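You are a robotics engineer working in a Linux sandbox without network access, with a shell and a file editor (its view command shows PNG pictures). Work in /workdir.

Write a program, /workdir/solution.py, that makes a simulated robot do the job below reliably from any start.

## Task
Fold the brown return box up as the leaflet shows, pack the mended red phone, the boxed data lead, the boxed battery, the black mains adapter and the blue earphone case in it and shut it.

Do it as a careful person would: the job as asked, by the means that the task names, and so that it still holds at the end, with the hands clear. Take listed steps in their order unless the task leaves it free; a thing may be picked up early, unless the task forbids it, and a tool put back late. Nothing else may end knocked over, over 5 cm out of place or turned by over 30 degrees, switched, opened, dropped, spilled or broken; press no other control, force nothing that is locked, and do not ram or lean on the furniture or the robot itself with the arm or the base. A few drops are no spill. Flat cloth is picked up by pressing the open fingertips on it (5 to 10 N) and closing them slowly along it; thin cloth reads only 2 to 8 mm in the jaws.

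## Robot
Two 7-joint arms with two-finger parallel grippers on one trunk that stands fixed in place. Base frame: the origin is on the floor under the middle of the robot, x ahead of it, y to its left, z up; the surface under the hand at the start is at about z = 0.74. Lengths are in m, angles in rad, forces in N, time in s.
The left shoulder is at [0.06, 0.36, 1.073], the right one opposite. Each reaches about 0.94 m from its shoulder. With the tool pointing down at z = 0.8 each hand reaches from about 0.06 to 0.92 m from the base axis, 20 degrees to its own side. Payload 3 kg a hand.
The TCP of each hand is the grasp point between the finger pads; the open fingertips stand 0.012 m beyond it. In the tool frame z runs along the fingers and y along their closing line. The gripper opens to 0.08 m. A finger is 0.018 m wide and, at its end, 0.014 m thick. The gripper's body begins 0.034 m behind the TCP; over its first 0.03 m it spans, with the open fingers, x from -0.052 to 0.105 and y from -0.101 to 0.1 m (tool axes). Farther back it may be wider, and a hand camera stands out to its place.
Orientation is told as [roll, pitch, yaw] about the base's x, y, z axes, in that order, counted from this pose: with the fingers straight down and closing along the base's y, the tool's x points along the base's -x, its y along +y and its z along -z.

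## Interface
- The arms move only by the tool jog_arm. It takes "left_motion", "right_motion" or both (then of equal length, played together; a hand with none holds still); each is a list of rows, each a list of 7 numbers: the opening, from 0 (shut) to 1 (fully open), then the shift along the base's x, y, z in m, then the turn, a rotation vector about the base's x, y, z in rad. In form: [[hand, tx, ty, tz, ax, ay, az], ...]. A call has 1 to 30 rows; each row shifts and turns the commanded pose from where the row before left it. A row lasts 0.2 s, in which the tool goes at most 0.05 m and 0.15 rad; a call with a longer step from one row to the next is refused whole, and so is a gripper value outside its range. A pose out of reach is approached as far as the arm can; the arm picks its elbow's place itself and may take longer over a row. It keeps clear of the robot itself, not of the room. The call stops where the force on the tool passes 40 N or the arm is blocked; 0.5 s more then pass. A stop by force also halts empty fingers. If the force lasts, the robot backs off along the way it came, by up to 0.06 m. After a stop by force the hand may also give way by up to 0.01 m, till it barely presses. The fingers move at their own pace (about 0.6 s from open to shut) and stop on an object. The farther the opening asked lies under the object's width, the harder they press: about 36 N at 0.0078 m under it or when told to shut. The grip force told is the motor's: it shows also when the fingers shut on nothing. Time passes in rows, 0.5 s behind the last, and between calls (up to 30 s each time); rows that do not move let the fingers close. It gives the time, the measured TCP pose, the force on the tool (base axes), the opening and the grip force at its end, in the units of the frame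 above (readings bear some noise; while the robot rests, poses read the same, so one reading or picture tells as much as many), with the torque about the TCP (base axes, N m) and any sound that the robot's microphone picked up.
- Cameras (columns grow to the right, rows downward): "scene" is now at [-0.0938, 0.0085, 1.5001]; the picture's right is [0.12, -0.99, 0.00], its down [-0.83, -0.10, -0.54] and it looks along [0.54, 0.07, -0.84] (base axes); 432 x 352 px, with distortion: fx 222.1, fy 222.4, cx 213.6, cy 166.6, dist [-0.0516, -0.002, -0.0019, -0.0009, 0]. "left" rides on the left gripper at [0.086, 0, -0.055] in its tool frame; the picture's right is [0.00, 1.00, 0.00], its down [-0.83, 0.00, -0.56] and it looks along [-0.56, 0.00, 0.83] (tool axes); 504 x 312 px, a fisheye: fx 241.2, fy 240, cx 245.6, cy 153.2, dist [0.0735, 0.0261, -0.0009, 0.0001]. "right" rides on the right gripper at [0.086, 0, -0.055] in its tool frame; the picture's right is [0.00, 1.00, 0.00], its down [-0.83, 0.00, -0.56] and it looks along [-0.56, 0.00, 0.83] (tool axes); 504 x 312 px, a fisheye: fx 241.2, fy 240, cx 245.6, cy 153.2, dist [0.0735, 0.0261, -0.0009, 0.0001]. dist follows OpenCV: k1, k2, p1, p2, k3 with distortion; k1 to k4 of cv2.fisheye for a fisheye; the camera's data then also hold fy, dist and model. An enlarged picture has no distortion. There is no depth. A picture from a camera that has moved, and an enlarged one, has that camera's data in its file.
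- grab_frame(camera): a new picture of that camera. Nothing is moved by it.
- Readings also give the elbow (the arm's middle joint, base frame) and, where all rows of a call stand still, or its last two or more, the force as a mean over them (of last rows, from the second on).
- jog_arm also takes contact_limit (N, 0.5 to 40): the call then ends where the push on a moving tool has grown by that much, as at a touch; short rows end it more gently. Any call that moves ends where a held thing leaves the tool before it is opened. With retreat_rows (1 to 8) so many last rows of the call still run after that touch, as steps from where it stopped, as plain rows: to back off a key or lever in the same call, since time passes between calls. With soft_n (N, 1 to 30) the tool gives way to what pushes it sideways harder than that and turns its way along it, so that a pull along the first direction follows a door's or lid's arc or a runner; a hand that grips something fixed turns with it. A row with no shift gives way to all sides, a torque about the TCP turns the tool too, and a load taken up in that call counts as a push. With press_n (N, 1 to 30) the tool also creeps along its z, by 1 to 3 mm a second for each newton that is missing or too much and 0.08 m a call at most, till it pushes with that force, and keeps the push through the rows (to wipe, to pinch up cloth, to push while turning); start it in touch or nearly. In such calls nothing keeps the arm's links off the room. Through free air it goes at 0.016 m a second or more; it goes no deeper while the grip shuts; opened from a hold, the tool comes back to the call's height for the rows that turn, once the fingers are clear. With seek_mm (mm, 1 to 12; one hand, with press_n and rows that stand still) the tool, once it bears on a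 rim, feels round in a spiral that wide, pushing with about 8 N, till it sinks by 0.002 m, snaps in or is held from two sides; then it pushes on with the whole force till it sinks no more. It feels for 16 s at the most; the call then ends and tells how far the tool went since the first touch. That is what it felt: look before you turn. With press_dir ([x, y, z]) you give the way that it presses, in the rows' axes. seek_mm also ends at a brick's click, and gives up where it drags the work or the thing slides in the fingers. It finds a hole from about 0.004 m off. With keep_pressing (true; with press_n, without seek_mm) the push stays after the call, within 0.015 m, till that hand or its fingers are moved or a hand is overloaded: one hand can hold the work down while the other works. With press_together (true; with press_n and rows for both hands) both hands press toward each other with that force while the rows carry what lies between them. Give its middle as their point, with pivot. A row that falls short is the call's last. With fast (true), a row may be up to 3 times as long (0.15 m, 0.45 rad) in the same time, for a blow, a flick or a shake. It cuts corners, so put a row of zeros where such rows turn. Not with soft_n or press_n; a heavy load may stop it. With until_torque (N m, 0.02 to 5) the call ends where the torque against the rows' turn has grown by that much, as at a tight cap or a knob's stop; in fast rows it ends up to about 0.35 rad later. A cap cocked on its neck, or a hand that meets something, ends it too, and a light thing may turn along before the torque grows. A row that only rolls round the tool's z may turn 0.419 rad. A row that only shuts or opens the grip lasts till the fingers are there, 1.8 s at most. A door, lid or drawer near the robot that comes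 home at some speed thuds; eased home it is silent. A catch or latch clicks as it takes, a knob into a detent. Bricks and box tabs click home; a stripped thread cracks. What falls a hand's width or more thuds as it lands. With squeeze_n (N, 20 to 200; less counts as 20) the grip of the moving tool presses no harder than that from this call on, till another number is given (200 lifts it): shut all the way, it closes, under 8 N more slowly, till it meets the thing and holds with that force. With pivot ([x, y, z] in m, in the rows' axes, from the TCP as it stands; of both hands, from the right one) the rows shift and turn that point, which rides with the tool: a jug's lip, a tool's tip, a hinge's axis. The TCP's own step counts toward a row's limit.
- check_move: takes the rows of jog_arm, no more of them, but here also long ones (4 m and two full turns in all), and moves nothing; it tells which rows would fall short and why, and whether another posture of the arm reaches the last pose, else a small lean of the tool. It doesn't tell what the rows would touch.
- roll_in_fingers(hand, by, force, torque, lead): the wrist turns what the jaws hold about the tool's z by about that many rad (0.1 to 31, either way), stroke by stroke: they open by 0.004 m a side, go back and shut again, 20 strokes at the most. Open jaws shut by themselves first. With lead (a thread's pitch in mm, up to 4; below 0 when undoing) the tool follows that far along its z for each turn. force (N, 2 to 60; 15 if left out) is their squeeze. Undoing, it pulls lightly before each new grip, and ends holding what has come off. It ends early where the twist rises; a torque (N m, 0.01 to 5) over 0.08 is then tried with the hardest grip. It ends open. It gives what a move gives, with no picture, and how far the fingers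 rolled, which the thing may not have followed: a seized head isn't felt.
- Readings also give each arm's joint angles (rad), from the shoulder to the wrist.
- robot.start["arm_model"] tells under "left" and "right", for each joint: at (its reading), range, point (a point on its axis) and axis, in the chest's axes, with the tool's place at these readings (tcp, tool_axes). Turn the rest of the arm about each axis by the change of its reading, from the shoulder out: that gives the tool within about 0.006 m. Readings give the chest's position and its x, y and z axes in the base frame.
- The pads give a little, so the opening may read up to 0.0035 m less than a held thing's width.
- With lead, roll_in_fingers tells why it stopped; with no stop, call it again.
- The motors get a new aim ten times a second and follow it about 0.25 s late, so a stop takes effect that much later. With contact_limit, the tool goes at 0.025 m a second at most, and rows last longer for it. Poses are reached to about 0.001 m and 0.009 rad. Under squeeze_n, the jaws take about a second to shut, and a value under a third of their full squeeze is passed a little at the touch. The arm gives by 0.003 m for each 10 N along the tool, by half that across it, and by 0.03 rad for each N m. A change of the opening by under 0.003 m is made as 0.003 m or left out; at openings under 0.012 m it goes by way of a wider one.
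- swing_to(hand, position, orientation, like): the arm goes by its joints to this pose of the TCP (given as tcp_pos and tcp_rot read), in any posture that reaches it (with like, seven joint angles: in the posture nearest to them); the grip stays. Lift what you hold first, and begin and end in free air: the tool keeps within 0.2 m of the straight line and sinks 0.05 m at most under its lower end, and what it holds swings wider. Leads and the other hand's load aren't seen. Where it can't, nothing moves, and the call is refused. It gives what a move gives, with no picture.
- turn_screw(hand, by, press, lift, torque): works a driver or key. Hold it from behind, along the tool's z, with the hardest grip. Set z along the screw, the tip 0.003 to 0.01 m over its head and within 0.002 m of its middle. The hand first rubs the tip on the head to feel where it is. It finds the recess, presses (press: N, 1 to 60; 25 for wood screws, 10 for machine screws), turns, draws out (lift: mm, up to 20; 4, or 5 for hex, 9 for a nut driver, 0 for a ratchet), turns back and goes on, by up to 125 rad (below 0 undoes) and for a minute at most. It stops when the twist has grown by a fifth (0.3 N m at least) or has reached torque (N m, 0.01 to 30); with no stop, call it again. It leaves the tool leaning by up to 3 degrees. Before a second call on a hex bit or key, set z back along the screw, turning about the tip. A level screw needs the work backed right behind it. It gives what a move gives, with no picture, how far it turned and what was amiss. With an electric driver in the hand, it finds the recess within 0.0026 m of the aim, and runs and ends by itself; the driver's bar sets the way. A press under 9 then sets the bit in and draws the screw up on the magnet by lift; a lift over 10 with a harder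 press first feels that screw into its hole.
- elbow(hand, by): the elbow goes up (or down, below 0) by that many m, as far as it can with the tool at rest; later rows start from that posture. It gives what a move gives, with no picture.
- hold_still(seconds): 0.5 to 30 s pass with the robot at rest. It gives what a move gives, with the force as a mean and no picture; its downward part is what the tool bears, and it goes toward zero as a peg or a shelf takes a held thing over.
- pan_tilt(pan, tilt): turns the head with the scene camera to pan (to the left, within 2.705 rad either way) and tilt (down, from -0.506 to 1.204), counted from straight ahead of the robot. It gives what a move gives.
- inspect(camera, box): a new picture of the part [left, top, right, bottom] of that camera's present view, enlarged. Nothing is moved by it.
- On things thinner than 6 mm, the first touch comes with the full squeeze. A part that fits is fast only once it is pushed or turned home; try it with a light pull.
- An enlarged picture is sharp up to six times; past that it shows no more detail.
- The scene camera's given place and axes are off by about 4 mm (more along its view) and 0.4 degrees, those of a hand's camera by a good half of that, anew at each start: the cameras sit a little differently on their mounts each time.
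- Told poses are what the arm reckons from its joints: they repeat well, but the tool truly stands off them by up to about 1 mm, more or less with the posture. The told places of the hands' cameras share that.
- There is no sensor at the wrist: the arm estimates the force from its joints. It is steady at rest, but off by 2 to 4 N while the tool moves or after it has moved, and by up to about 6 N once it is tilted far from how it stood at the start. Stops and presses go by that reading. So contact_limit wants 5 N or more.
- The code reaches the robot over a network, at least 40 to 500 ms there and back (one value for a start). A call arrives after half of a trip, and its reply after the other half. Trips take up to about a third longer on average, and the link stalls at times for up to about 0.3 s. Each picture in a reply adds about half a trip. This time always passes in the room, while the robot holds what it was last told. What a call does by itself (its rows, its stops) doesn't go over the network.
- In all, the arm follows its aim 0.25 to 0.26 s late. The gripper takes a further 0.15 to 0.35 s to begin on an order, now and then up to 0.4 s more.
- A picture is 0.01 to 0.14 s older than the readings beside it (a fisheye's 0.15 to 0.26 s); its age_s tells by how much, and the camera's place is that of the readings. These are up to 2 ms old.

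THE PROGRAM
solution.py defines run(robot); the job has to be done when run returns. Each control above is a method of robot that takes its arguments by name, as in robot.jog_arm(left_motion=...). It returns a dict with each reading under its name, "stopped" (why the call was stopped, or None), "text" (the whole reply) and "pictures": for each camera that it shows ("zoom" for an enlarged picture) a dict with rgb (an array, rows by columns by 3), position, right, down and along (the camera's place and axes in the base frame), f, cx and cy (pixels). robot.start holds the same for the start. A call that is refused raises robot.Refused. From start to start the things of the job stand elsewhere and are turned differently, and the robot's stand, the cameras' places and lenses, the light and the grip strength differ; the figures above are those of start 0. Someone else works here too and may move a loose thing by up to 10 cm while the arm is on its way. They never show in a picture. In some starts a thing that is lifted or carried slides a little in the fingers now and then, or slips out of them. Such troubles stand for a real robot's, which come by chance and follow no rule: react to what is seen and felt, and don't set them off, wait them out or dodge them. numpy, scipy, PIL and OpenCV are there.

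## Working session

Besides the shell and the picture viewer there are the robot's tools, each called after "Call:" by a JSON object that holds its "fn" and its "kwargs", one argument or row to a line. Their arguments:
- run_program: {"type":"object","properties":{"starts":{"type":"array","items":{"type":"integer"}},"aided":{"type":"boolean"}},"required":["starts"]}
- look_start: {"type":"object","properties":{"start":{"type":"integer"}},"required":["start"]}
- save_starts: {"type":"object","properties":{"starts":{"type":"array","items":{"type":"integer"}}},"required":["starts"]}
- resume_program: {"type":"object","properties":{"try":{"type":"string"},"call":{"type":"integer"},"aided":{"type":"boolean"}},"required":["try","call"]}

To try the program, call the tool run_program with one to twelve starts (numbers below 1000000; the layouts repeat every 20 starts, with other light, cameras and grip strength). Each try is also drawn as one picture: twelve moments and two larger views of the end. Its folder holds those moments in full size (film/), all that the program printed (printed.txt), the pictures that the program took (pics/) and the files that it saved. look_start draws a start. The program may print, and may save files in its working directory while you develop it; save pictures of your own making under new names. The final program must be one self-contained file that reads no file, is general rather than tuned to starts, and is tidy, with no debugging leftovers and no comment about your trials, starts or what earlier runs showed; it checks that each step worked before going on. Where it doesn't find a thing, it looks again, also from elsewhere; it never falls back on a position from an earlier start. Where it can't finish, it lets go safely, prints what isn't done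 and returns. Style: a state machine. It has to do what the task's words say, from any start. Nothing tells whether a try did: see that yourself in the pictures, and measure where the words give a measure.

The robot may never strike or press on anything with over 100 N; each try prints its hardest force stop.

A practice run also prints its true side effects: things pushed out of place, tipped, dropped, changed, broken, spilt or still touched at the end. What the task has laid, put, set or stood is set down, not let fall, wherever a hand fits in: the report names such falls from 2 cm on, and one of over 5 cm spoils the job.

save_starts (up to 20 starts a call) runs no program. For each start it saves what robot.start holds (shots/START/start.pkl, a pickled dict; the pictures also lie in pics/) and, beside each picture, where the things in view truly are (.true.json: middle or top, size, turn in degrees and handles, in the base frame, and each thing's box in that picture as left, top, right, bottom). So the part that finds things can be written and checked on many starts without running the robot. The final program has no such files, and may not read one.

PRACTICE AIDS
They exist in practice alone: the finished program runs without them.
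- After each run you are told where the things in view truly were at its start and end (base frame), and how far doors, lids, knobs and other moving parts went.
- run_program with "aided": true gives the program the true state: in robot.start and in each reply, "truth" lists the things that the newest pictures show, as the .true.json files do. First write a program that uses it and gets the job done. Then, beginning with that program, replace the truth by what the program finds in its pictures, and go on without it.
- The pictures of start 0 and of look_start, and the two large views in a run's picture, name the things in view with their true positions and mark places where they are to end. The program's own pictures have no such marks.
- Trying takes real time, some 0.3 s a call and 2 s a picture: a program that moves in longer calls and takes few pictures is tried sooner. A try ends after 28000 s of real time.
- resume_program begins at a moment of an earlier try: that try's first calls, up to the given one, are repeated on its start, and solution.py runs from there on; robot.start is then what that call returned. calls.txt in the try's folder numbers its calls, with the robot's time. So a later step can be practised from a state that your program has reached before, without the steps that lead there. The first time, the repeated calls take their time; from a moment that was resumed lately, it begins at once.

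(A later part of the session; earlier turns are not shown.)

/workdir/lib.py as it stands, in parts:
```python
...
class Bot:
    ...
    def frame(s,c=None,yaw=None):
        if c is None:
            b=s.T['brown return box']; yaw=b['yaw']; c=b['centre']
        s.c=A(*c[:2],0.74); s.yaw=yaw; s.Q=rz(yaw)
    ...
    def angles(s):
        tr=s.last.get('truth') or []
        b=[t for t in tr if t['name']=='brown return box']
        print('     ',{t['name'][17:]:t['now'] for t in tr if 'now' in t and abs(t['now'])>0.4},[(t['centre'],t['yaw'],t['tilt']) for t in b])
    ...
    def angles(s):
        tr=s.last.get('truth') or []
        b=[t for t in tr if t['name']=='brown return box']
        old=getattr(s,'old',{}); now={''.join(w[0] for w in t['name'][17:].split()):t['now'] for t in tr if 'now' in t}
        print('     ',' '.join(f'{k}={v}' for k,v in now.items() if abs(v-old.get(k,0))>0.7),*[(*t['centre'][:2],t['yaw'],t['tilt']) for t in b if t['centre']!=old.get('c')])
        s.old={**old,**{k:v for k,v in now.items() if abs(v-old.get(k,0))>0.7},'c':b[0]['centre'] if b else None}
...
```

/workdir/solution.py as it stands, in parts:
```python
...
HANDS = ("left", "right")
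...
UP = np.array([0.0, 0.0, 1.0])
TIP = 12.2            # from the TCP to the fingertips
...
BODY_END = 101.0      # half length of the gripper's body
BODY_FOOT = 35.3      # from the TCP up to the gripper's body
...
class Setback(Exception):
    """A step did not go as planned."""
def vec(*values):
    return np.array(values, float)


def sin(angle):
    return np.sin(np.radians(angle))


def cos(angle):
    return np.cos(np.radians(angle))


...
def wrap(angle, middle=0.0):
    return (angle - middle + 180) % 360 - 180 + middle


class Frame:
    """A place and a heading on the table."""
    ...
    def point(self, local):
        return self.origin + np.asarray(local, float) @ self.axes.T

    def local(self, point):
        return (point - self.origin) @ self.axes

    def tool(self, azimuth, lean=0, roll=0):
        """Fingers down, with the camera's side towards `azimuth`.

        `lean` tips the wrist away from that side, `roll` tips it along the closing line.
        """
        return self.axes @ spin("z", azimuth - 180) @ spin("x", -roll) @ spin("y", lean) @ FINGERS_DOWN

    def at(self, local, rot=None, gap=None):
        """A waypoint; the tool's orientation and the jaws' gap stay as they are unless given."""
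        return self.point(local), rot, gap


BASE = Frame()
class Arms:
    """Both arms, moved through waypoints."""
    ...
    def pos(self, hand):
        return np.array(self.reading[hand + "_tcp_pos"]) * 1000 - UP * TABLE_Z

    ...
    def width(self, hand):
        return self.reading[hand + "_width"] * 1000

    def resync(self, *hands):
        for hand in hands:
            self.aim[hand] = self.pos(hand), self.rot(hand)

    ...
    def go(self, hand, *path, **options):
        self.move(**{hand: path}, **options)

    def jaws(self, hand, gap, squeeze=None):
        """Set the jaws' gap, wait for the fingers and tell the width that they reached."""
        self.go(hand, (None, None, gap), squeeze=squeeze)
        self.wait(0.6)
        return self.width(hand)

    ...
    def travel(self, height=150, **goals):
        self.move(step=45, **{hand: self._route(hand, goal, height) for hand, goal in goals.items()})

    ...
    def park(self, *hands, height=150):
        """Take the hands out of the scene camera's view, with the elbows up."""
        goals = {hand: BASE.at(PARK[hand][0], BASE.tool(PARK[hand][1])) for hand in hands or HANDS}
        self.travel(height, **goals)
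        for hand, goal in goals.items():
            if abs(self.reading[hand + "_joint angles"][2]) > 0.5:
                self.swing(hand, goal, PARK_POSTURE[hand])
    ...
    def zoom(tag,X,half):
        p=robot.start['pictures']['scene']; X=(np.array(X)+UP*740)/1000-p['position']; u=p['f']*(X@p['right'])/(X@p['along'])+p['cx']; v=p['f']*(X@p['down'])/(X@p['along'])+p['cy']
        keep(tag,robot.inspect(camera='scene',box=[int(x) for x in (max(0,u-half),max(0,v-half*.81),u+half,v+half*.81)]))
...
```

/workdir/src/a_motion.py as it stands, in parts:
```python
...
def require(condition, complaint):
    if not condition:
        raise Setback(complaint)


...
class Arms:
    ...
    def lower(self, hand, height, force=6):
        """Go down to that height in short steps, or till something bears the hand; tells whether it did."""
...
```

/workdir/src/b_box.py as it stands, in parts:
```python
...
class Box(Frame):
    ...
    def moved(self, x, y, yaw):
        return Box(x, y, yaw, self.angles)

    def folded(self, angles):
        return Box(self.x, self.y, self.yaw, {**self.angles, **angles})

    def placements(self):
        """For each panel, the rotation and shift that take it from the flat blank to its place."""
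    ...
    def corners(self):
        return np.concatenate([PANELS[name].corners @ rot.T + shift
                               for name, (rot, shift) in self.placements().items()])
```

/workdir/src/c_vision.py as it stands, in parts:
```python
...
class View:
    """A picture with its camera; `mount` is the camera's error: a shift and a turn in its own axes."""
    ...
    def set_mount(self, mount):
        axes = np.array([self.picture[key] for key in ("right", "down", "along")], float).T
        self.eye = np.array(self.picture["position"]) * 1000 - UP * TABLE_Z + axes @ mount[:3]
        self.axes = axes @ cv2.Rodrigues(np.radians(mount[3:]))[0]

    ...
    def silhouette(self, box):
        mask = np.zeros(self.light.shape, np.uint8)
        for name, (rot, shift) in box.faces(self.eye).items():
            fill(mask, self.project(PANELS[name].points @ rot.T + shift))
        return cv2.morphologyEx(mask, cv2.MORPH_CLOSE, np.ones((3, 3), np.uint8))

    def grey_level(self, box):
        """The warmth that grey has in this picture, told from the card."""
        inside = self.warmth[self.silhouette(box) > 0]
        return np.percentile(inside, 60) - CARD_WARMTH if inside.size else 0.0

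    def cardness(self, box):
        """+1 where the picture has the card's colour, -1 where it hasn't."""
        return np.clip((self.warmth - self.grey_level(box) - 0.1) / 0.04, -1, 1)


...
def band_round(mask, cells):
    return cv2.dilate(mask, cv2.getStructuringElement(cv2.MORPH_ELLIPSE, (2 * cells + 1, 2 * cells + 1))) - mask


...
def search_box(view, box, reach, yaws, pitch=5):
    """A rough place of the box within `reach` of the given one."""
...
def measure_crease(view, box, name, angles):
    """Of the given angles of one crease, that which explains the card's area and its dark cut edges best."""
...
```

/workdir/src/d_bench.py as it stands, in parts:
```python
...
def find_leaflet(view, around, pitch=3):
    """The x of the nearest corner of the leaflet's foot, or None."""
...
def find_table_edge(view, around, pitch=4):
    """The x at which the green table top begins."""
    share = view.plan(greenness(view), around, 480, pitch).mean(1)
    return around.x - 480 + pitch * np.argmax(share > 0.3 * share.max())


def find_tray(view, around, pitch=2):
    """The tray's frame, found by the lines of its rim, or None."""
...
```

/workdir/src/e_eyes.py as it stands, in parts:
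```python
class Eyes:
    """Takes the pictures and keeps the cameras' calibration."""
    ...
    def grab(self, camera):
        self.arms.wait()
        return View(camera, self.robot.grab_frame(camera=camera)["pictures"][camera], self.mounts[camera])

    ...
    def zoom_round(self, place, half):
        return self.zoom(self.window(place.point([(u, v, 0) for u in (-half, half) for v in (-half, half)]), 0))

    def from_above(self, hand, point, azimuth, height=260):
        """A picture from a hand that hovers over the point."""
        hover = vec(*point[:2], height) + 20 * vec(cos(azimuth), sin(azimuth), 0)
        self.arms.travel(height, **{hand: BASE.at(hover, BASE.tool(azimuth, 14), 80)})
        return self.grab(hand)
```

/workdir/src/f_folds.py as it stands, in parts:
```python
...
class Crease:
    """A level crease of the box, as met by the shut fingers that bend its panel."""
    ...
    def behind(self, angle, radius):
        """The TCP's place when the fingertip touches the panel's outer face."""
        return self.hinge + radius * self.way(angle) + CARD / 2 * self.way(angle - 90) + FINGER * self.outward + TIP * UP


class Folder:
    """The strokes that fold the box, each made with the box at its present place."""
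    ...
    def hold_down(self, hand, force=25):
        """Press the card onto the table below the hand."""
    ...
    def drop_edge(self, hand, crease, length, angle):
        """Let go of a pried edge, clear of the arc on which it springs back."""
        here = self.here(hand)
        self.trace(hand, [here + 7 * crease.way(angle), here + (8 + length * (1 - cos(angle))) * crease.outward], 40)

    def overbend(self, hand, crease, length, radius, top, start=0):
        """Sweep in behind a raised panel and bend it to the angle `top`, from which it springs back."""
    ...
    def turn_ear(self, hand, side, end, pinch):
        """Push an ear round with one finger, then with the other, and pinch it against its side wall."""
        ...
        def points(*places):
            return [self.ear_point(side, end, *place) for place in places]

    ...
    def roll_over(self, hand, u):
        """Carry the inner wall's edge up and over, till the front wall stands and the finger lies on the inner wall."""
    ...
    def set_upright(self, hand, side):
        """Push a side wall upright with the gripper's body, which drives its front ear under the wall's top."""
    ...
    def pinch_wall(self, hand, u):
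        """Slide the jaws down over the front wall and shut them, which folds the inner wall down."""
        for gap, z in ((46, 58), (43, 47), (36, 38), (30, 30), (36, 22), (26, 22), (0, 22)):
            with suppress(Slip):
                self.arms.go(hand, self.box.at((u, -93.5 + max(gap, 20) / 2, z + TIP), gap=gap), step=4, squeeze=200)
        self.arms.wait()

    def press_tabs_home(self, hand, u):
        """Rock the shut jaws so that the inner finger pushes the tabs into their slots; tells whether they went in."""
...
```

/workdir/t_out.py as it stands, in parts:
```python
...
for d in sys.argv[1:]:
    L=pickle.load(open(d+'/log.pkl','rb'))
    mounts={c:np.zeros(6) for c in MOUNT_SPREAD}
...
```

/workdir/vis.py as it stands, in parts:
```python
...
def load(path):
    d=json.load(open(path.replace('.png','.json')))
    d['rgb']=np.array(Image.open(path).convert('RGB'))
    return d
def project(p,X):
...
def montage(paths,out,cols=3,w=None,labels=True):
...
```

```bash
cd /workdir; cat > src/g_job.py <<'E'


# ---------------------------------------------------------------- the job

LATCHED = {"front wall": 89.6, "wall top": 79.5, "inner wall": 100, "near side": 88.7, "far side": 88.7,
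           "near front ear": 89.6, "far front ear": 89.6}
SHUT = {"back wall": 88, "lid": 92, "flap": 87, "near wing": 88, "far wing": 88}
SPRING_BACK = 0.553     # a crease rests further in by this share of any further bending
ATTEMPTS = 4


class Job:
    """What is known of the bench, and the states of the job."""

    def __init__(self, robot):
        self.arms = Arms(robot)
        self.eyes = Eyes(robot, self.arms)
        self.box = self.tray = self.leaflet = self.table_edge = self.last_look = None
        self.bends = {}

    # ---- looking

    def headroom(self):
        return 290 if self.box is None else max(140, self.box.corners()[:, 2].max() + 60)

    def survey(self):
        """Find the blank, the tray, the leaflet and the table's edge, and calibrate the cameras on the blank."""
        arms, eyes = self.arms, self.eyes
        arms.park(height=290)
        bench = eyes.zoom_round(Frame(560, 100), 380)
        box = search_box(bench, Box(520, 180, 0), 250, range(-60, 61, 3))
        views = [eyes.zoom(eyes.window(box.corners()))]
        box, share = fit_box(views, box)
        require(share > 0.5, "the blank isn't in sight")
        for hand, v in (("left", 100), ("right", -100)):
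            views += [eyes.from_above(hand, box.point((0, v, 0)), azimuth) for azimuth in (180, 0)]
            arms.park(hand, height=260)
        box, share = fit_box(views, box, mounts=eyes.mounts, reaches=(10, 5, 3, 3))
        require(share > 0.8, "the pictures of the blank disagree")
        bench.set_mount(eyes.mounts["scene"])
        goods = [find_good(bench, good, Frame(box.x, box.y - 330), 280) for good in GOODS.values()]
        goods = [good.origin for good in goods if good]
        require(goods, "the goods aren't in sight")
        self.tray = find_tray(bench, Frame(*np.mean(goods, 0)[:2]))
        self.leaflet = find_leaflet(bench, Frame(box.x + 200, box.y))
        self.table_edge = find_table_edge(bench, Frame(box.x, 0))
        require(self.tray and self.leaflet, "the tray or the leaflet isn't in sight")
        self.box = box
        self.look()

    def look(self, *creases, expect=None):
        """Take the hands away, find the box anew and measure the given creases."""
        self.arms.park(height=self.headroom())
        box = self.box.folded(expect or {})
        loose = [name for name, angle in box.angles.items() if abs(angle) > 2]
        for reach in (0, 150, 300):
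            if reach:
                box = search_box(self.eyes.zoom_round(box, reach + 250), box, reach, box.yaw + np.arange(-45, 46, 3))
            window = self.eyes.window(box.corners())
            view = self.eyes.zoom(window)
            found, _ = fit_box([view], box)
            for name in creases:
                found = found.folded({name: measure_crease(view, found, name, np.arange(-10, 125, 2))})
            found, share = fit_box([view], found, loose, reaches=(5, 3))
            if share > 0.65:
                self.box, self.last_look = found, (window, view)
                return
        raise Setback("the box isn't to be found")

    def reach(self, **goals):
        """Bring the hands over their places of work, and make sure that the box hasn't moved meanwhile."""
        self.arms.travel(self.headroom(), **goals)
        window, before = self.last_look
        was_card = cv2.dilate(before.cardness(self.box), np.ones((5, 5), np.uint8)) > -0.5
        is_card = self.eyes.zoom(window).warmth - before.grey_level(self.box) > 0.13
        fresh = cv2.erode((is_card & ~was_card).astype(np.uint8), np.ones((2, 2), np.uint8))
        require(fresh.sum() < 150, "the box has been moved")
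        return Folder(self.arms, self.box)

    # ---- sliding the box

    def station(self, back_from_leaflet, from_tray):
        """A place for the box with room for the hands between it and the leaflet."""
        x = min(max(515, self.table_edge + 120), self.leaflet - back_from_leaflet)
        tray_end = self.tray.point([(u, TRAY_WIDTH / 2, 0) for u in (-TRAY_LENGTH / 2, TRAY_LENGTH / 2)])[:, 1].max()
        return Frame(x, tray_end + from_tray)

    def slide_to(self, goal):
        """Take the box by a wall that stands and slide it to the goal."""
        arms, box = self.arms, self.box
        if np.linalg.norm(goal.origin - box.origin) < 8 and abs(box.yaw) < 3:
            return
        grip, azimuth, gap = ((0, -88, 50), 180, 40) if box.angles["inner wall"] > 60 else ((-112, 0, 50), -90, 64)
        self.reach(right=box.at(grip + 70 * UP, box.tool(azimuth), gap))
        arms.go("right", box.at(grip), step=25)
        require(1.5 < arms.jaws("right", 0, squeeze=20) < 13, "the wall isn't in the jaws")
        path = []
        for share in (0.25, 0.5, 0.75, 1):
            x, y, _ = box.origin + share * (goal.origin - box.origin)
            self.box = box.moved(x, y + 0.4 * abs(box.yaw) * sin(180 * share), box.yaw * (1 - share))
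            path.append(self.box.at(grip, self.box.tool(azimuth)))
        arms.go("right", *path, step=12, turn=1.7)
        arms.jaws("right", gap)
        self.look()
        require(np.linalg.norm(goal.origin - self.box.origin) < 12 and abs(self.box.yaw) < 4, "the box didn't slide along")

    # ---- folding

    def next_bend(self, name, usual, rest):
        """How far to bend a crease so that it comes to rest as wanted, judged by the last bend."""
        if name in self.bends and self.box.angles[name] > rest - 25:
            usual = self.bends[name] + (rest - self.box.angles[name]) / SPRING_BACK
        self.bends[name] = min(usual, 176)
        return self.bends[name]

    def raise_panel(self, name, hand, azimuth, holder, alongs, length, radius, bend, rest, expect=None):
        """Pry a flat panel off the table and bend it past its place, while the other hand holds the card down."""
        angle = self.box.angles[name]
        if angle > rest - 6:
            return
        other, = set(HANDS) - {hand}
        pry_at, bend_at = (Crease(name, along) for along in alongs)
        above = (bend_at if angle > 10 else pry_at).behind(0, length + 7)
        folder = self.reach(**{hand: self.box.at((*above[:2], 100), self.box.tool(azimuth), 0), other: holder})
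        folder.hold_down(other)
        if angle <= 10:
            folder.pry(hand, pry_at, length, 45)
            folder.drop_edge(hand, pry_at, length, 45)
        folder.overbend(hand, bend_at, length, radius, self.next_bend(name, bend, rest), max(0, angle - 25))
        self.look(name, expect={name: rest, **(expect or {})})
        require(self.box.angles[name] > rest - 6, f"the {name} doesn't stand")

    def raise_side(self, side):
        if side == "far":
            self.slide_to(self.station(285, 240))
        box, sag = self.box, {f"{side} front ear": -10, f"{side} back ear": -10}
        if side == "near":
            holder = box.at((10, 75, 100), box.tool(180, 25), 0)
            self.raise_panel("near side", "right", -90, holder, (-20, -70), WALL, 48, 156, 76, sag)
        else:
            holder = box.at((-50, -75, 110), box.tool(0), 0)
            self.raise_panel("far side", "left", 90, holder, (20, 75), WALL, 48, 156, 76, sag)

    def fold_ear(self, side, end):
        name = f"{side} {end} ear"
        if self.box.angles[name] > 78:
            return
        self.slide_to(self.station(285, 240) if side == "far" else self.station(160, 275))
        box, s, e = self.box, SIGN[side], SIGN[end]
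        hand, other = HANDS[::e]
        folder = self.reach(**{hand: box.at((s * (SIDE_U + 4), e * (EAR_V + 50), 110), box.tool(90 * e, 0, 4 * s * e), 64),
                               other: box.at((10 * e, -120 * e, 110), box.tool(90 - 90 * e, 15), 0)})
        folder.hold_down(other)
        folder.turn_ear(hand, side, end, 7 if name in self.bends else 8.8)
        self.bends[name] = 170
        self.look(name, expect={name: 87})
        require(self.box.angles[name] > 78, f"the {name} isn't turned in")

    def latch_front(self):
        """Raise the front wall, roll it over the ears and press its tabs into the base."""
        self.slide_to(self.station(160, 275))
        arms, box, u, length = self.arms, self.box, 62, 131.5
        crease, holder = Crease("front wall", u), box.at((-10, 78, 110), box.tool(180, 0, 12), 0)
        folder = self.reach(left=holder, right=box.at((u, -243, 80), box.tool(180, 10), 0))
        folder.hold_down("left")
        if box.angles["front wall"] < 4:
            folder.pry("right", crease, length, 41, push=6)
            folder.drop_edge("right", crease, length, 41)
        folder.pry("right", crease, length, 18, push=5, start=6)
        folder.roll_over("right", u)
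        arms.go("left", box.at((-10, 78, 30)), box.at((-10, 100, 80)), box.at((0, 100, 80), box.tool(90)))
        for side in ("near", "far"):
            folder.set_upright("left", side)
        arms.go("left", box.at((0, 110, 150), box.tool(90)), box.at((-10, 100, 150), holder[1]))
        folder.pinch_wall("right", u)
        arms.go("left", holder)
        folder.hold_down("left", 15)
        latched = folder.press_tabs_home("right", u)
        arms.jaws("right", 40)
        require(latched, "the tabs didn't click home")
        self.look(expect=LATCHED)

    def crease_wing(self, side):
        self.slide_to(self.station(270 if side == "far" else 175, 115))
        box = self.box
        if side == "near":
            holder = box.at((20, 310, 100), box.tool(180, 25), 0)
            self.raise_panel("near wing", "right", -90, holder, (235, 230), WING, 43, 168, 87)
        else:
            holder = box.at((-70, 200, 110), box.tool(0, 20), 0)
            self.raise_panel("far wing", "left", 90, holder, (275, 285), WING, 43, 168, 87)

    def crease_flap(self):
        self.slide_to(self.station(175, 115))
        holder = self.box.at((0, 176, 110), self.box.tool(-90, -12), 40)
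        self.raise_panel("flap", "left", 180, holder, (35, 35), FLAP + 1, 43, 118, 62)

    def raise_back(self):
        """Swing the lid up by its flap till the back wall stands, and ease it back to rest."""
        self.slide_to(self.station(175, 115))
        arms, box = self.arms, self.box

        def on_flap(back, lid, flap, out=40, gap=None):
            place = vec(20, WALL_V, CARD / 2)
            for length, slope in zip((WALL, FLAP_V - LID_V, out), np.cumsum([back, lid, flap])):
                place += length * vec(0, cos(slope), sin(slope))
            return box.at(place, box.tool(180, 0, 90 - back - lid - flap), gap)

        self.reach(left=on_flap(0, 0, 70, 110, 40), right=box.at((-40, -88, 130), box.tool(180, -25), 40))
        arms.go("right", box.at((-50, -88, 80)), box.at((-40, -88, 54)), step=25)
        require(7 < arms.jaws("right", 0, squeeze=40) < 14, "the front wall isn't in the jaws")
        arms.go("left", on_flap(0, 0, 70), step=20)
        require(1.5 < arms.jaws("left", 0, squeeze=40) < 6, "the flap isn't in the jaws")
        swing = ((4, 4, 69), (10, 9, 66), (22, 16, 58), (35, 21, 48), (50, 25, 36), (65, 26, 25), (78, 25, 16),
                 (88, 23, 10), (78, 23, 16), (65, 20, 25), (55, 16, 33), (45, 12, 40))
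        arms.go("left", *(on_flap(*angles) for angles in swing), step=12)
        arms.jaws("left", 80)
        arms.go("left", on_flap(*swing[-1], 120))
        arms.jaws("right", 40)
        self.box = box.folded({"back wall": 23, "lid": 8, "flap": 40})
        self.look("back wall")
        require(self.box.angles["back wall"] > 12, "the back wall hasn't come up")

    # ---- packing

    def locate(self, name, arounds):
        """Find a good with the scene camera, else from above; tells its frame."""
        good = GOODS[name]
        self.arms.park("right", height=self.headroom())
        for around, reach in arounds:
            place = find_good(self.eyes.zoom_round(around, reach + 40), good, around, reach)
            if place:
                return place
        for around, reach in arounds:
            place = find_good(self.eyes.from_above("right", around.origin, 270), good, around, reach)
            if place:
                return place
        raise Setback(f"the {name} isn't to be found")

    def pack(self, name):
        arms, good = self.arms, GOODS[name]
        place = self.locate(name, [(self.tray, 170), (self.tray, 280)])
        for _ in range(3):
            azimuth = self.tray.yaw - 90 if good.is_round else 270 + wrap(2 * (place.yaw - 270)) / 2
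            arms.travel(130, right=BASE.at(place.origin + 110 * UP, BASE.tool(azimuth), good.width + 16))
            seen = find_good(self.eyes.grab("right"), good, place, 110)
            require(seen, f"the {name} isn't under the hand")
            place, off = seen, np.linalg.norm(seen.origin - place.origin)
            if off < 15:
                break
        grip = Frame(place.x, place.y, self.tray.yaw - 90 if good.is_round else 270 + wrap(2 * (place.yaw - 270)) / 2)
        floor = TRAY_FLOOR
        arms.go("right", grip.at((0, 0, floor + good.height + TIP + 4), grip.tool(0)), step=25)
        for _ in range(3):
            blocked = arms.lower("right", floor + TIP + 1.5)
            depth = floor + good.height + TIP - arms.pos("right")[2]
            require(depth > 7, f"a finger has landed beside the {name}")
            if blocked:
                arms.go("right", BASE.at((grip.x, grip.y, arms.pos("right")[2] + 1.5)))
            require(abs(arms.jaws("right", 0, squeeze=20) - good.width) < 5, f"the {name} isn't in the jaws")
            if not blocked or depth > good.height - 3:
                break
            inward = 10 * np.sign(grip.local(self.tray.origin)[1])
            grip = Frame(*grip.point((0, inward, 0))[:2], grip.yaw)
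            arms.go("right", grip.at((0, 0, arms.aim["right"][0][2])), step=4)
            arms.jaws("right", good.width + 9)
        box, (u, v) = self.box, good.berth
        azimuth = 0 if u < 0 else 180
        arms.go("right", grip.at((0, 0, arms.aim["right"][0][2] + 10)), step=5)
        arms.go("right", grip.at((0, 0, 100)), box.at((u, v, 100), box.tool(azimuth, 0, 9 * np.sign(u * -v))),
                box.at((u, v, 38)), step=30)
        arms.lower("right", 23)
        require(abs(arms.width("right") - good.width) < 5, f"the {name} has slipped out")
        arms.jaws("right", good.width + 8)
        arms.go("right", box.at((u, v, 120), box.tool(azimuth)), step=20)
        seen = find_good(self.eyes.grab("right"), good, Frame(*box.point((u, v, 0))[:2]), 30)
        require(seen, f"the {name} isn't in its place in the box")

    # ---- shutting

    def shut_lid(self):
        """Bring the lid over with the left gripper's body, tuck the flap in with the right fingers and press the lid home."""
        self.look()
        arms, box = self.arms, self.box

        def finger(v, z, u=0, gap=None):
            return box.at((u, v - 13.4, z + 7.3), box.tool(-90, -25), gap)

        def body(v, z):
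            flare = 14 + 12.4 * min(1, (111.5 - z) / 40)
            return box.at((-35, v + BODY_END, z - BODY_FOOT), box.tool(180), 80 if v > 52 else min(80, 2 * (v + 5 - flare)))

        rot, shift = box.moved(0, 0, 0).placements()["flap"]
        _, v, z = rot @ PANELS["flap"].hinge + shift - PANELS["back wall"].hinge
        radius, drop = np.hypot(v, z), np.clip(z - 49, 5, 69)
        arc = [(WALL_V + radius * cos(a), max(51, radius * sin(a) - drop)) for a in np.linspace(np.degrees(np.arctan2(z, v)), 60, 5)]
        self.reach(left=body(arc[0][0] + 45, 290), right=finger(-112, 123, -35, 80))
        arms.go("right", finger(-102, 42, -35))
        arms.go("right", finger(-94.5, 42, -35), step=4)
        arms.swing("left", body(arc[0][0] + 45, 150), [-1.0, 0.5, 0.7, 2.55, -1.0, 0.4, 0.6])
        arms.go("left", body(arc[0][0] + 25, 51))
        over = arc + [(150, 118), (120, 108), (108, 106), (93, 106), (80, 104), (70, 101), (61, 94)]
        arms.go("left", *(body(*place) for place in over), step=12)
        arms.go("right", finger(-130, 50, -35), finger(-165, 120, gap=0), finger(-135, 165))
        arms.go("left", body(55, 89), body(50, 83), body(50, 80), step=3)
        arms.go("right", finger(-125, 175), finger(-92, 170))
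        tuck = ((-92, 150), (-92, 135), (-90, 122), (-85, 110), (-78, 101), (-74, 96), (-74, 86), (-78, 74))
        arms.go("right", *(finger(*place) for place in tuck), step=6)
        arms.go("left", body(49, 76), body(48, 73), body(48, 70), step=2)
        arms.go("right", finger(-92, 78), finger(-95, 112), finger(-52, 112), step=10)
        arms.go("right", finger(-52, 72), step=4)
        arms.go("left", box.at((-35, 175, 45)), box.at((-35, 190, 140)), step=10)
        arms.go("right", finger(-52, 100), step=10)
        self.box = box.folded(SHUT)
        self.look("lid", "flap")
        require(self.box.angles["back wall"] + self.box.angles["lid"] > 174, "the lid isn't down")

    # ---- after a setback

    def let_go(self):
        """Free both hands and lift them off the work."""
        arms = self.arms
        arms.resync(*HANDS)
        for hand in HANDS:
            if arms.pos(hand)[2] < 200:
                if arms.width(hand) > 1:
                    arms.jaws(hand, min(80, arms.width(hand) + 20))
                arms.go(hand, BASE.at(arms.pos(hand) + 70 * UP), step=15)

    def recover(self):
        self.let_go()
        if self.box:
            self.look()


STATES = [("find the things", Job.survey),
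          *((f"raise the {side} side", Job.raise_side, side) for side in ("near", "far")),
          *((f"turn in the {side} {end} ear", Job.fold_ear, side, end) for side in ("far", "near") for end in ("back", "front")),
          ("roll the front wall over", Job.latch_front),
          *((f"crease the {side} wing", Job.crease_wing, side) for side in ("far", "near")),
          ("crease the flap", Job.crease_flap),
          ("raise the back wall", Job.raise_back),
          *((f"pack the {name}", Job.pack, name) for name in GOODS),
          ("shut the lid", Job.shut_lid)]
E
cat > src/h_run.py <<'E'


def run(robot):
    job = Job(robot)
    state, setbacks = 0, 0
    while state < len(STATES) and setbacks < ATTEMPTS:
        name, action, *arguments = STATES[state]
        try:
            if setbacks:
                job.recover()
            action(job, *arguments)
            state, setbacks = state + 1, 0
        except (Setback, robot.Refused) as setback:
            print(f"{name}: {setback}")
            setbacks += 1
    if state < len(STATES):
        with suppress(Setback, robot.Refused):
            job.let_go()
        print("Not done:", ", ".join(name for name, *_ in STATES[state:]))
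E
cat > dev_hook.py <<'E'


# ======== dev
import pickle, re, base64, zlib, sys, time
np.set_printoptions(precision=1, suppress=True, linewidth=200)
TN={'red phone':'mended red phone','data lead':'boxed data lead','battery':'boxed battery','mains adapter':'black mains adapter','earphone case':'blue earphone case'}
def tname(n): return 'brown return box '+n.replace('near','left').replace('far','right').replace('wing','lid wing').replace('flap','lid flap')
class Spy:
    def __init__(s,robot):
        s.r=robot; s.start=robot.start; s.Refused=robot.Refused; s.n=CALL0; s.T={}; s.fresh={}; s.log=[]; s.tag=''; s.trace=open('trace.txt','w'); s.job=None
        s.take(robot.start)
    def take(s,r):
        if r.get('truth'):
            s.fresh={t['name']:t for t in r['truth']}; s.T.update(s.fresh)
    def __getattr__(s,name):
        f=getattr(s.r,name)
        def call(**k):
            s.n+=1; r=f(**k); s.take(r)
            b=s.job and s.job.box
            for c,p in r['pictures'].items():
                s.log.append((s.n,s.tag,k.get('camera'),p,dict(s.T),list(s.fresh),b and (b.x,b.y,b.yaw,dict(b.angles)),{c:m.copy() for c,m in s.job.eyes.mounts.items()}))
            if 'left_tcp_pos' in r:
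                fr=b or BASE; t=f"{s.n} {s.tag[:14]} {name[:4]} t={r['clock']}"
                for h in HANDS:
                    if h+'_motion' in k or name!='jog_arm': t+=f" {h[0]}{fr.local(np.array(r[h+'_tcp_pos'])*1000-UP*740)} F{np.array(r[h+'_force'])@fr.axes} w{r[h+'_width']*1000:.1f}"
                extra=[l[:160] for l in r['text'].split('\n') if not re.match(r'(left_|right_|chest|head|clock|taken|stops so|\w+ joints allow)',l) and 'times; it has' not in l]
                print(re.sub(r' +',' ',t),*extra,file=s.trace,flush=True)
            return r
        return call
    def box(s):
        t=s.T.get('brown return box')
        if not t: return None
        yaw=t['yaw']; c=np.array(t['centre'][:2])*1000
        for k in ('lid flap','lid','back wall'):
            x=s.fresh.get('brown return box '+k)
            if x and 'brown return box' in s.fresh:
                d=np.array(x['pivot'][:2])*1000-c; yaw=np.degrees(np.arctan2(-d[0],d[1])); break
        return Frame(*c,yaw)
def say(*a):
    print(*a,file=SPY.trace,flush=True)
    if VERBOSE: print(*a)
_look=Job.look
def look(job,*creases,**k):
    _look(job,*creases,**k); t=SPY.box(); b=job.box
    if t:
        e=t.local(b.origin); A={n:(b.angles[n],SPY.fresh[tname(n)]['now']) for n in PANELS if tname(n) in SPY.fresh}
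        say(f"  look@{SPY.n} ({b.x:.0f},{b.y:.0f},{b.yaw:.1f}) err {e[0]:.1f} {e[1]:.1f} {b.yaw-t.yaw:.1f} q={LAST['q']:.2f}",*[f"{''.join(w[0] for w in n.replace('near','l').replace('far','r').split())}={a:.0f}/{x:.0f}" for n,(a,x) in A.items() if n in creases or abs(a-x)>5])
    else: say(f"  look@{SPY.n} ({b.x:.0f},{b.y:.0f},{b.yaw:.1f}) q={LAST['q']:.2f}",*[f"{n}={b.angles[n]:.0f}" for n in creases])
Job.look=look
LAST={}
_fit=fit_box
def fit_box(*a,**k):
    b,q=_fit(*a,**k); LAST['q']=q; print(f'    fit {b.x:.1f} {b.y:.1f} {b.yaw:.1f} q={q:.2f}',file=SPY.trace); return b,q
_fg=find_good
def find_good(view,good,*a,**k):
    f=_fg(view,good,*a,**k); n=[k for k,g in GOODS.items() if g is good][0]; t=SPY.T.get(TN[n])
    print(f'    good@{SPY.n} {n} {view.camera}',f and (f.origin[:2],round(float(f.yaw))),t and (np.array(t['centre'])*1000,t['yaw'],t['tilt']),file=SPY.trace)
    return f
def pack_state(job):
    d={k:v for k,v in vars(job).items() if k not in('arms','eyes','last_look')}
    def plain(v):
        if isinstance(v,Box): return ('Box',float(v.x),float(v.y),float(v.yaw),{k:float(a) for k,a in v.angles.items()})
        if isinstance(v,Frame): return ('Frame',float(v.x),float(v.y),float(v.yaw))
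        if isinstance(v,dict): return {k:plain(x) for k,x in v.items()}
        if isinstance(v,np.generic): return v.item()
        return v
    return dict(job={k:plain(v) for k,v in d.items()},mounts={c:m.tolist() for c,m in job.eyes.mounts.items()},
                aim={h:(p.tolist(),r.tolist()) for h,(p,r) in job.arms.aim.items()},gap={h:float(g) for h,g in job.arms.gap.items()})
def run(robot):
    global SPY
    if 'left_tcp_pos' not in robot.start: robot.start.update({k:v for k,v in robot.hold_still(seconds=0.5).items() if k!='pictures'}); globals()['CALL0']+=1
    SPY=robot=Spy(robot); job=SPY.job=Job(robot); state=setbacks=0; saved={}; t0=time.time()
    if RESUME:
        state=RESUME['state']
        def un(v):
            if isinstance(v,tuple) and v and v[0] in('Box','Frame'): return globals()[v[0]](*v[1:])
            if isinstance(v,dict): return {k:un(x) for k,x in v.items()}
            return v
        for k,v in RESUME['job'].items(): setattr(job,k,un(v))
        job.eyes.mounts={c:np.array(m) for c,m in RESUME['mounts'].items()}
        job.arms.aim={h:(np.array(p),np.array(r)) for h,(p,r) in RESUME['aim'].items()}; job.arms.gap=RESUME['gap']
        if job.box: job.look()
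    try:
        while state<min(len(STATES),STOP) and setbacks<TRIES:
            name,action,*arguments=STATES[state]; SPY.tag=name
            if not setbacks: saved[state]=dict(pack_state(job),state=state,call=SPY.n); say(f'{state} {name} @{SPY.n}')
            try:
                if setbacks: job.recover()
                if state in OVERRIDE: OVERRIDE[state](job,robot)
                else: action(job,*arguments)
                state,setbacks=state+1,0
            except (Setback,robot.Refused) as e:
                t=f'!! {state} {name} @{SPY.n}: {str(e)[:150]}'; print(t); print(t,file=SPY.trace); setbacks+=1
                if setbacks>=TRIES:
                    print('   q',*[job.arms.reading[h+'_joint angles'] for h in HANDS])
                    if job.box: job.eyes.zoom(job.eyes.window(job.box.corners())); print('  ',{''.join(w[0] for w in k[17:].split()):t['now'] for k,t in SPY.fresh.items() if abs(t.get('now',0))>1})
        saved[state+100*bool(setbacks)]=dict(pack_state(job),state=state,call=SPY.n)
        print(f'end state {state}/{len(STATES)} calls {SPY.n} clock {job.arms.reading["clock"]} real {time.time()-t0:.0f}')
    finally:
        pickle.dump(saved,open('states.pkl','wb')); pickle.dump(SPY.log,open('log.pkl','wb'))
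OVERRIDE={}
E
cat > build.py <<'E'
#!/usr/bin/env python3
"""build.py final | dev [stop=N] [tries=N] [quiet] [resume=RUN:STATE] [extra=file]"""
import sys,glob,pickle
src=''.join(open(f).read() for f in sorted(glob.glob('/workdir/src/[a-z]_*.py')))
o=dict((a.split('=')+[1])[:2] for a in sys.argv[1:])
if 'dev' in o:
    res=None
    if 'resume' in o:
        r,k=o['resume'].split(':'); d=sorted(glob.glob(f'/workdir/runs/{r}*'))[0]; res=pickle.load(open(d+'/states.pkl','rb'))[int(k)]; print('try',d.split('/')[-1],'call',res['call'])
    src+=open('/workdir/dev_hook.py').read()+f"STOP={o.get('stop',99)}; TRIES={o.get('tries',1)}; VERBOSE={'quiet' not in o}; RESUME={res!r}; CALL0={res['call'] if res else 0}\n"
    if 'extra' in o: src+=open(o['extra']).read()
compile(src,'solution.py','exec'); open('/workdir/solution.py','w').write(src)
E
chmod +x build.py; ./build.py dev tries=1; wc -l src/*
```

```text
  209 src/a_motion.py
   98 src/b_box.py
  228 src/c_vision.py
  117 src/d_bench.py
   39 src/e_eyes.py
  163 src/f_folds.py
  344 src/g_job.py
   19 src/h_run.py
 1217 total
```

Call:
{"fn": "run_program", "kwargs": {
  "starts": [0],
  "aided": true
}}

```text
start 0: the program ran to its end; ended at 111 s after 60 calls; force stops 0; side effects: none; picture: runs/051_start0/film.png
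truly, at the start (base frame, m): brown return box middle [0.434, 0.16, 0.741], turned 3.0 degrees; mended red phone middle [0.329, -0.192, 0.752], turned -90.0 degrees; brown return box inside top [0.434, 0.162, 0.743], turned 3.0 degrees; boxed data lead middle [0.404, -0.174, 0.752], turned -90.0 degrees; boxed battery middle [0.478, -0.212, 0.752], turned -90.0 degrees; black mains adapter middle [0.549, -0.168, 0.754], turned -90.0 degrees; blue earphone case middle [0.599, -0.23, 0.753], turned -90.0 degrees; box leaflet middle [0.789, 0.08, 0.873], turned -89.0 degrees; grey goods tray middle [0.461, -0.192, 0.744], turned -90.0 degrees; white charging lead middle [0.567, -0.31, 0.742]; brown return box right side middle [0.576, 0.167, 0.741], turned to 0.0 degrees (shut 90.0, open 0.0); black charging lead middle [0.567, -0.434, 0.742]; brown return box right front ear middle [0.581, 0.049, 0.741], turned to -0.0 degrees (shut 90.0, open 0.0); small flat plug middle [0.666, -0.284, 0.744], turned -90.0 degrees; wide plug middle [0.667, -0.336, 0.744], turned -90.0 degrees; brown return box right back ear middle [0.57, 0.284, 0.741], turned to 0.0 degrees (shut 90.0, open 0.0)
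truly, at the end (base frame, m): brown return box middle [0.404, 0.113, 0.742], turned 0.0 degrees; mended red phone middle [0.329, -0.192, 0.752], turned -90.0 degrees; brown return box inside top [0.404, 0.115, 0.743], turned 0.0 degrees; boxed data lead middle [0.404, -0.174, 0.752], turned -90.0 degrees; boxed battery middle [0.478, -0.212, 0.752], turned -90.0 degrees; black mains adapter middle [0.549, -0.168, 0.754], turned -90.0 degrees; blue earphone case middle [0.599, -0.23, 0.753], turned -90.0 degrees; brown return box right side middle [0.546, 0.114, 0.742], turned to 0.0 degrees (shut 90.0, open 0.0); brown return box left front ear middle [0.281, -0.004, 0.77], turned to -8.2 degrees (shut 90.0, open 0.0); brown return box left side middle [0.285, 0.113, 0.771], turned to 76.0 degrees (shut 90.0, open 0.0); brown return box front wall middle [0.404, -0.009, 0.742], turned to 0.0 degrees (shut 90.0, open 0.0); brown return box wall top middle [0.404, -0.043, 0.742], turned to 0.0 degrees (shut 90.0, open 0.0); brown return box right back ear middle [0.546, 0.231, 0.742], turned to 0.0 degrees (shut 90.0, open 0.0); brown return box inner wall middle [0.404, -0.076, 0.742], turned to 0.0 degrees (shut 90.0, open 0.0); brown return box right front ear middle [0.546, -0.004, 0.742], turned to 0.0 degrees (shut 90.0, open 0.0); box leaflet middle [0.789, 0.08, 0.873], turned -89.0 degrees
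truly, parts that move: brown return box right side turns from 90 (shut) to 0 (open) degrees: 0 at the start, 0 to 0 on the way, 0 at the end; brown return box right front ear turns from 90 (shut) to 0 (open) degrees: -0 at the start, -0 to -0 on the way, 0 at the end; brown return box right back ear turns from 90 (shut) to 0 (open) degrees: 0 at the start, 0 to 0 on the way, 0 at the end; brown return box lid flap turns from 90 (shut) to 0 (open) degrees: -0 at the start, -0 to -0 on the way, 0 at the end; brown return box lid turns from 90 (shut) to 0 (open) degrees: 0 at the start, 0 to 0 on the way, 0 at the end; brown return box right lid wing turns from 90 (shut) to 0 (open) degrees: 0 at the start, 0 to 0 on the way, 0 at the end; brown return box left lid wing turns from 90 (shut) to 0 (open) degrees: 0 at the start, 0 to 0 on the way, 0 at the end; brown return box back wall turns from 90 (shut) to 0 (open) degrees: -0 at the start, -0 to -0 on the way, -0 at the end
0 find the things @0
  look@21 (433,159,2.6) err -0.6 -0.7 -0.0 q=0.93
1 raise the near side @21
  look@47 (435,159,2.8) err -0.4 -0.8 -0.0 q=0.93
2 raise the far side @47
  look@57 (403,112,0.1) err -0.6 -0.7 0.1 q=0.91
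!! 2 raise the far side @59: the box has been moved
   q [0.305, 0.456, 0.094, 2.1, -0.072, 0.59, -1.124] [0.274, 0.305, 0.625, 2.405, -0.37, 0.517, -1.951]
   {'lfe': -8.2, 'ls': 76.0}
end state 2/18 calls 60 clock 110.5 real 112
```

```bash
cd /workdir; cat > dv.py <<'E'
import glob,pickle,sys,time
exec(''.join(open(f).read() for f in sorted(glob.glob('/workdir/src/[a-g]_*.py'))))
from vis import montage
np.set_printoptions(precision=1,suppress=True,linewidth=200)
TN={'red phone':'mended red phone','data lead':'boxed data lead','battery':'boxed battery','mains adapter':'black mains adapter','earphone case':'blue earphone case'}
def tname(n): return 'brown return box '+n.replace('near','left').replace('far','right').replace('wing','lid wing').replace('flap','lid flap')
class Shot: pass
def load(run):
    d=sorted(glob.glob(f'/workdir/runs/{run}*'))[0]; out={}
    for n,tag,cam,p,T,fresh,b,m in pickle.load(open(d+'/log.pkl','rb')):
        s=Shot(); s.n,s.tag,s.T,s.fresh,s.mounts=n,tag,T,fresh,m; s.view=View(cam,p,m[cam]); s.box=b and Box(*b); out[n]=s
    return out
def draw(view,box,scale=2):
    im=cv2.resize(view.picture['rgb'],None,fx=scale,fy=scale,interpolation=cv2.INTER_CUBIC)
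    for name,(rot,shift) in box.placements().items():
        for x,y in view.project(PANELS[name].points@rot.T+shift): cv2.circle(im,(int((x+.5)*scale),int((y+.5)*scale)),1,(0,255,255),-1)
    return im
E
cat > /tmp/a.py <<'E'
from dv import *
L=load('051'); a,b=L[57],L[59]
was=cv2.dilate(a.view.cardness(b.box),np.ones((5,5),np.uint8))>-0.5
isc=b.view.warmth-a.view.grey_level(b.box)>0.13
fresh=cv2.erode((isc&~was).astype(np.uint8),np.ones((2,2),np.uint8)); print(fresh.sum())
im=b.view.picture['rgb'].copy(); im[fresh>0]=(255,0,255)
montage([a.view.picture['rgb'],im],'v/m.png',2)
E
PYTHONPATH=. python3 /tmp/a.py
```

```text
Traceback (most recent call last):
  File "/tmp/a.py", line 1, in <module>
    from dv import *
  File "/workdir/dv.py", line 2, in <module>
    exec(''.join(open(f).read() for f in sorted(glob.glob('/workdir/src/[a-g]_*.py'))))
    ~~~~^^^^^^^^^^^^^^^^^^^^^^^^^^^^^^^^^^^^^^^^^^^^^^^^^^^^^^^^^^^^^^^^^^^^^^^^^^^^^^^
  File "<string>", line 9, in <module>
ModuleNotFoundError: No module named 'cv2'
```

View /workdir/v/m.png

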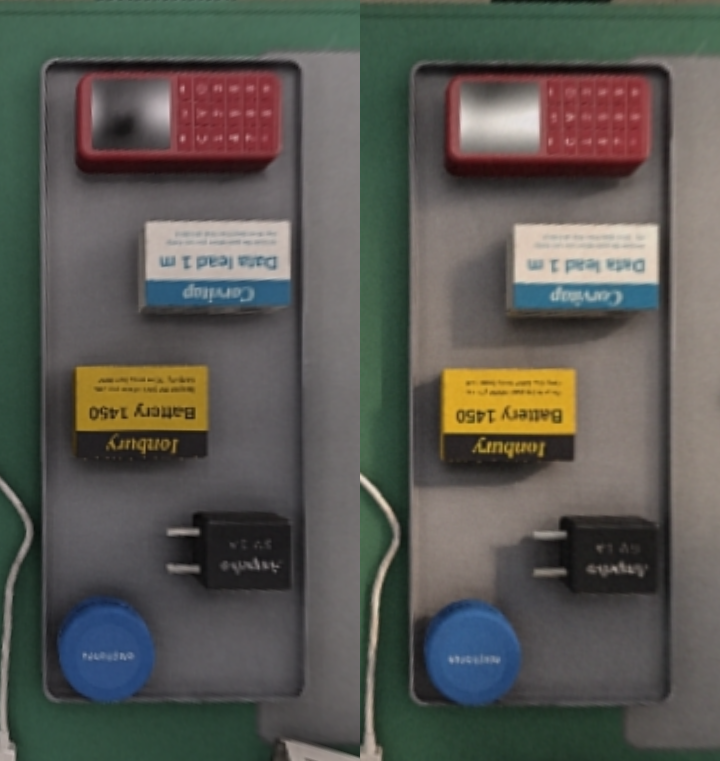

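```bash
cd /workdir; cat > py <<'E'
#!/bin/bash
cd /workdir; (echo "from dv import *"; cat) > /workdir/_t.py; python3 /workdir/_t.py "$@"
E
chmod +x py; tail -n +2 /tmp/a.py | ./py
```

```text
195
```

View /workdir/v/m.png

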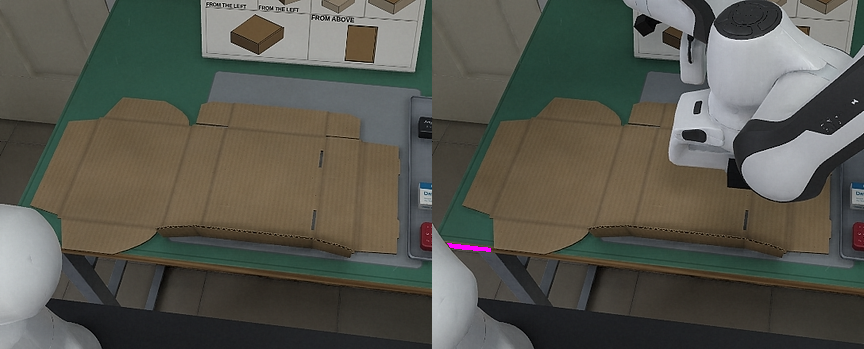

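```bash
cd /workdir; python3 - <<'E'
p='src/g_job.py'; s=open(p).read()
a=s.index("        was_card = cv2.dilate(before"); b=s.index("        return Folder(self.arms")
s=s[:a]+'''        require(not has_moved(self.box, before, self.eyes.zoom(window)), "the box has been moved")
'''+s[b:]
open(p,'w').write(s)
p='src/c_vision.py'; s=open(p).read()
s+='''

def has_moved(box, before, after):
    """Whether card has appeared just outside the box's silhouette; arms that hide a part of it don't matter."""
    was_card = cv2.dilate(before.cardness(box), np.ones((5, 5), np.uint8)) > -0.5
    is_card = after.warmth - before.grey_level(box) > 0.13
    fresh = cv2.erode((is_card & ~was_card).astype(np.uint8), np.ones((2, 2), np.uint8))
    return (fresh & band_round(before.silhouette(box), 10)).sum() > 100
'''
open(p,'w').write(s)
E
./build.py dev tries=1 resume=051:2
```

```text
try 051_start0 call 47
```

Call:
{"fn": "resume_program", "kwargs": {
  "try": "051_start0",
  "call": 47,
  "aided": true
}}

```text
start 0: the program ran to its end; ended at 122 s after 23 calls; force stops 1, the hardest at 40 N; side effects: return box is still touched; picture: runs/052_start0/film.png
truly, at the start (base frame, m): brown return box middle [0.434, 0.16, 0.741], turned 3.0 degrees; mended red phone middle [0.329, -0.192, 0.752], turned -90.0 degrees; brown return box inside top [0.434, 0.162, 0.743], turned 3.0 degrees; boxed data lead middle [0.404, -0.174, 0.752], turned -90.0 degrees; boxed battery middle [0.478, -0.212, 0.752], turned -90.0 degrees; black mains adapter middle [0.549, -0.168, 0.754], turned -90.0 degrees; blue earphone case middle [0.599, -0.23, 0.753], turned -90.0 degrees; box leaflet middle [0.789, 0.08, 0.873], turned -89.0 degrees; grey goods tray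 middle [0.461, -0.192, 0.744], turned -90.0 degrees; white charging lead middle [0.567, -0.31, 0.742]; brown return box right side middle [0.576, 0.167, 0.741], turned to 0.0 degrees (shut 90.0, open 0.0); black charging lead middle [0.567, -0.434, 0.742]; brown return box right front ear middle [0.581, 0.049, 0.741], turned to -0.0 degrees (shut 90.0, open 0.0); small flat plug middle [0.666, -0.284, 0.744], turned -90.0 degrees; wide plug middle [0.667, -0.336, 0.744], turned -90.0 degrees; brown return box right back ear middle [0.57, 0.284, 0.741], turned to 0.0 degrees (shut 90.0, open 0.0)
truly, at the end (base frame, m): brown return box middle [0.404, 0.113, 0.742], turned 0.0 degrees; mended red phone middle [0.329, -0.192, 0.752], turned -90.0 degrees; brown return box inside top [0.404, 0.115, 0.743], turned 0.0 degrees; boxed data lead middle [0.404, -0.174, 0.752], turned -90.0 degrees; boxed battery middle [0.478, -0.212, 0.752], turned -90.0 degrees; black mains adapter middle [0.549, -0.168, 0.754], turned -90.0 degrees; blue earphone case middle [0.599, -0.23, 0.753], turned -90.0 degrees; brown return box right side middle [0.546, 0.113, 0.742], turned to 0.1 degrees (shut 90.0, open 0.0); brown return box front wall middle [0.404, -0.009, 0.742], turned to 0.1 degrees (shut 90.0, open 0.0); brown return box left front ear middle [0.281, -0.004, 0.77], turned to -8.2 degrees (shut 90.0, open 0.0); brown return box wall top middle [0.404, -0.043, 0.742], turned to 0.0 degrees (shut 90.0, open 0.0); brown return box left side middle [0.285, 0.113, 0.771], turned to 76.0 degrees (shut 90.0, open 0.0); brown return box right back ear middle [0.546, 0.231, 0.742], turned to 0.1 degrees (shut 90.0, open 0.0); brown return box inner wall middle [0.404, -0.076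, 0.742], turned to 0.0 degrees (shut 90.0, open 0.0); brown return box right front ear middle [0.546, -0.004, 0.742], turned to 0.1 degrees (shut 90.0, open 0.0); box leaflet middle [0.789, 0.08, 0.873], turned -89.0 degrees
truly, parts that move: brown return box right side turns from 90 (shut) to 0 (open) degrees: 0 at the start, 0 to 0.1 on the way, 0.1 at the end; brown return box right front ear turns from 90 (shut) to 0 (open) degrees: -0 at the start, -0 to 0.1 on the way, 0.1 at the end; brown return box right back ear turns from 90 (shut) to 0 (open) degrees: 0 at the start, 0 to 0.1 on the way, 0.1 at the end; brown return box lid flap turns from 90 (shut) to 0 (open) degrees: -0 at the start, -0 to -0 on the way, 0 at the end; brown return box lid turns from 90 (shut) to 0 (open) degrees: 0 at the start, 0 to 0 on the way, 0 at the end; brown return box right lid wing turns from 90 (shut) to 0 (open) degrees: 0 at the start, 0 to 0.1 on the way, 0.1 at the end; brown return box left lid wing turns from 90 (shut) to 0 (open) degrees: 0 at the start, 0 to 0 on the way, 0 at the end; brown return box back wall turns from 90 (shut) to 0 (open) degrees: -0 at the start, -0 to -0 on the way, -0 at the end
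  look@51 (435,159,2.8) err -0.3 -0.8 -0.0 q=0.94
2 raise the far side @51
  look@61 (403,112,0.0) err -0.8 -0.9 0.0 q=0.90
!! 2 raise the far side @69: stopped in row 5 (left hand): the force on the tool passed its limit at 40 N (the readings are from after the stop); the commanded pose is now the mea
   q [0.319, 0.656, 0.073, 2.054, -0.103, 0.436, -1.098] [0.429, 0.564, 0.408, 2.332, -0.668, 0.353, -1.728]
   {'lfe': -8.2, 'ls': 76.0}
end state 2/18 calls 70 clock 121.2 real 40
```

```bash
cd /workdir; tail -14 runs/052_start0/trace.txt | cut -c1-200; cat runs/052_start0/calls.txt | tail -3
```

```text
58 raise the far jog_ t=101.5 r[-113.8 -0.7 50.6] F[-1.3 1. -0.3] w63.5
59 raise the far hold t=102.8 l[ 13. 448.6 269.9] F[ 0.1 -0.4 -0.3] w0.0 r[-113.8 -0.7 50.6] F[-1.4 1. -0.3] w63.5
60 raise the far jog_ t=106.9 l[ 13. 448.5 269.9] F[-1.8 -0.2 -0.4] w0.0 r[ 42.7 -552.5 270.1] F[-1.8 0.8 -0.5] w63.5
    fit 403.2 112.1 0.0 q=0.90
    fit 403.2 112.1 0.0 q=0.90
  look@61 (403,112,0.0) err -0.8 -0.9 0.0 q=0.90
62 raise the far jog_ t=112.4 l[192.3 20.5 100.1] F[ 0.2 -0.3 -0.6] w0.0 r[-51. -74. 110.] F[-1.9 -0.2 -0.9] w0.0
64 raise the far jog_ t=114.5 r[-51.5 -73.5 23.6] F[-1.2 -0.7 -0.5] w0.0
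65 raise the far jog_ t=116.1 r[-50.7 -74.5 15.4] F[-1.7 -2.3 7.1] w0.0
66 raise the far jog_ t=117.2 r[-50.7 -74.5 15.3] F[-4.4 -6.5 21.2] w0.0
67 raise the far jog_ t=118.0 r[-50.7 -74.5 15.3] F[-2.4 -4.1 22.2] w0.0
68 raise the far jog_ t=119.5 l[191.6 20.2 27.4] F[-0.2 -0.4 1.6] w0.0
69 raise the far jog_ t=121.2 l[191.4 20.5 12.3] F[-0.6 -0.3 0.7] w8.0 stopped in row 5 (left hand): the force on the tool passed its limit at 40 N (the readings are from after the stop); the commande
!! 2 raise the far side @69: stopped in row 5 (left hand): the force on the tool passed its limit at 40 N (the readings are from after the stop); the commanded pose is now the mea
68 119.5 s jog_arm
69 121.2 s jog_arm
70 121.4 s inspect
```

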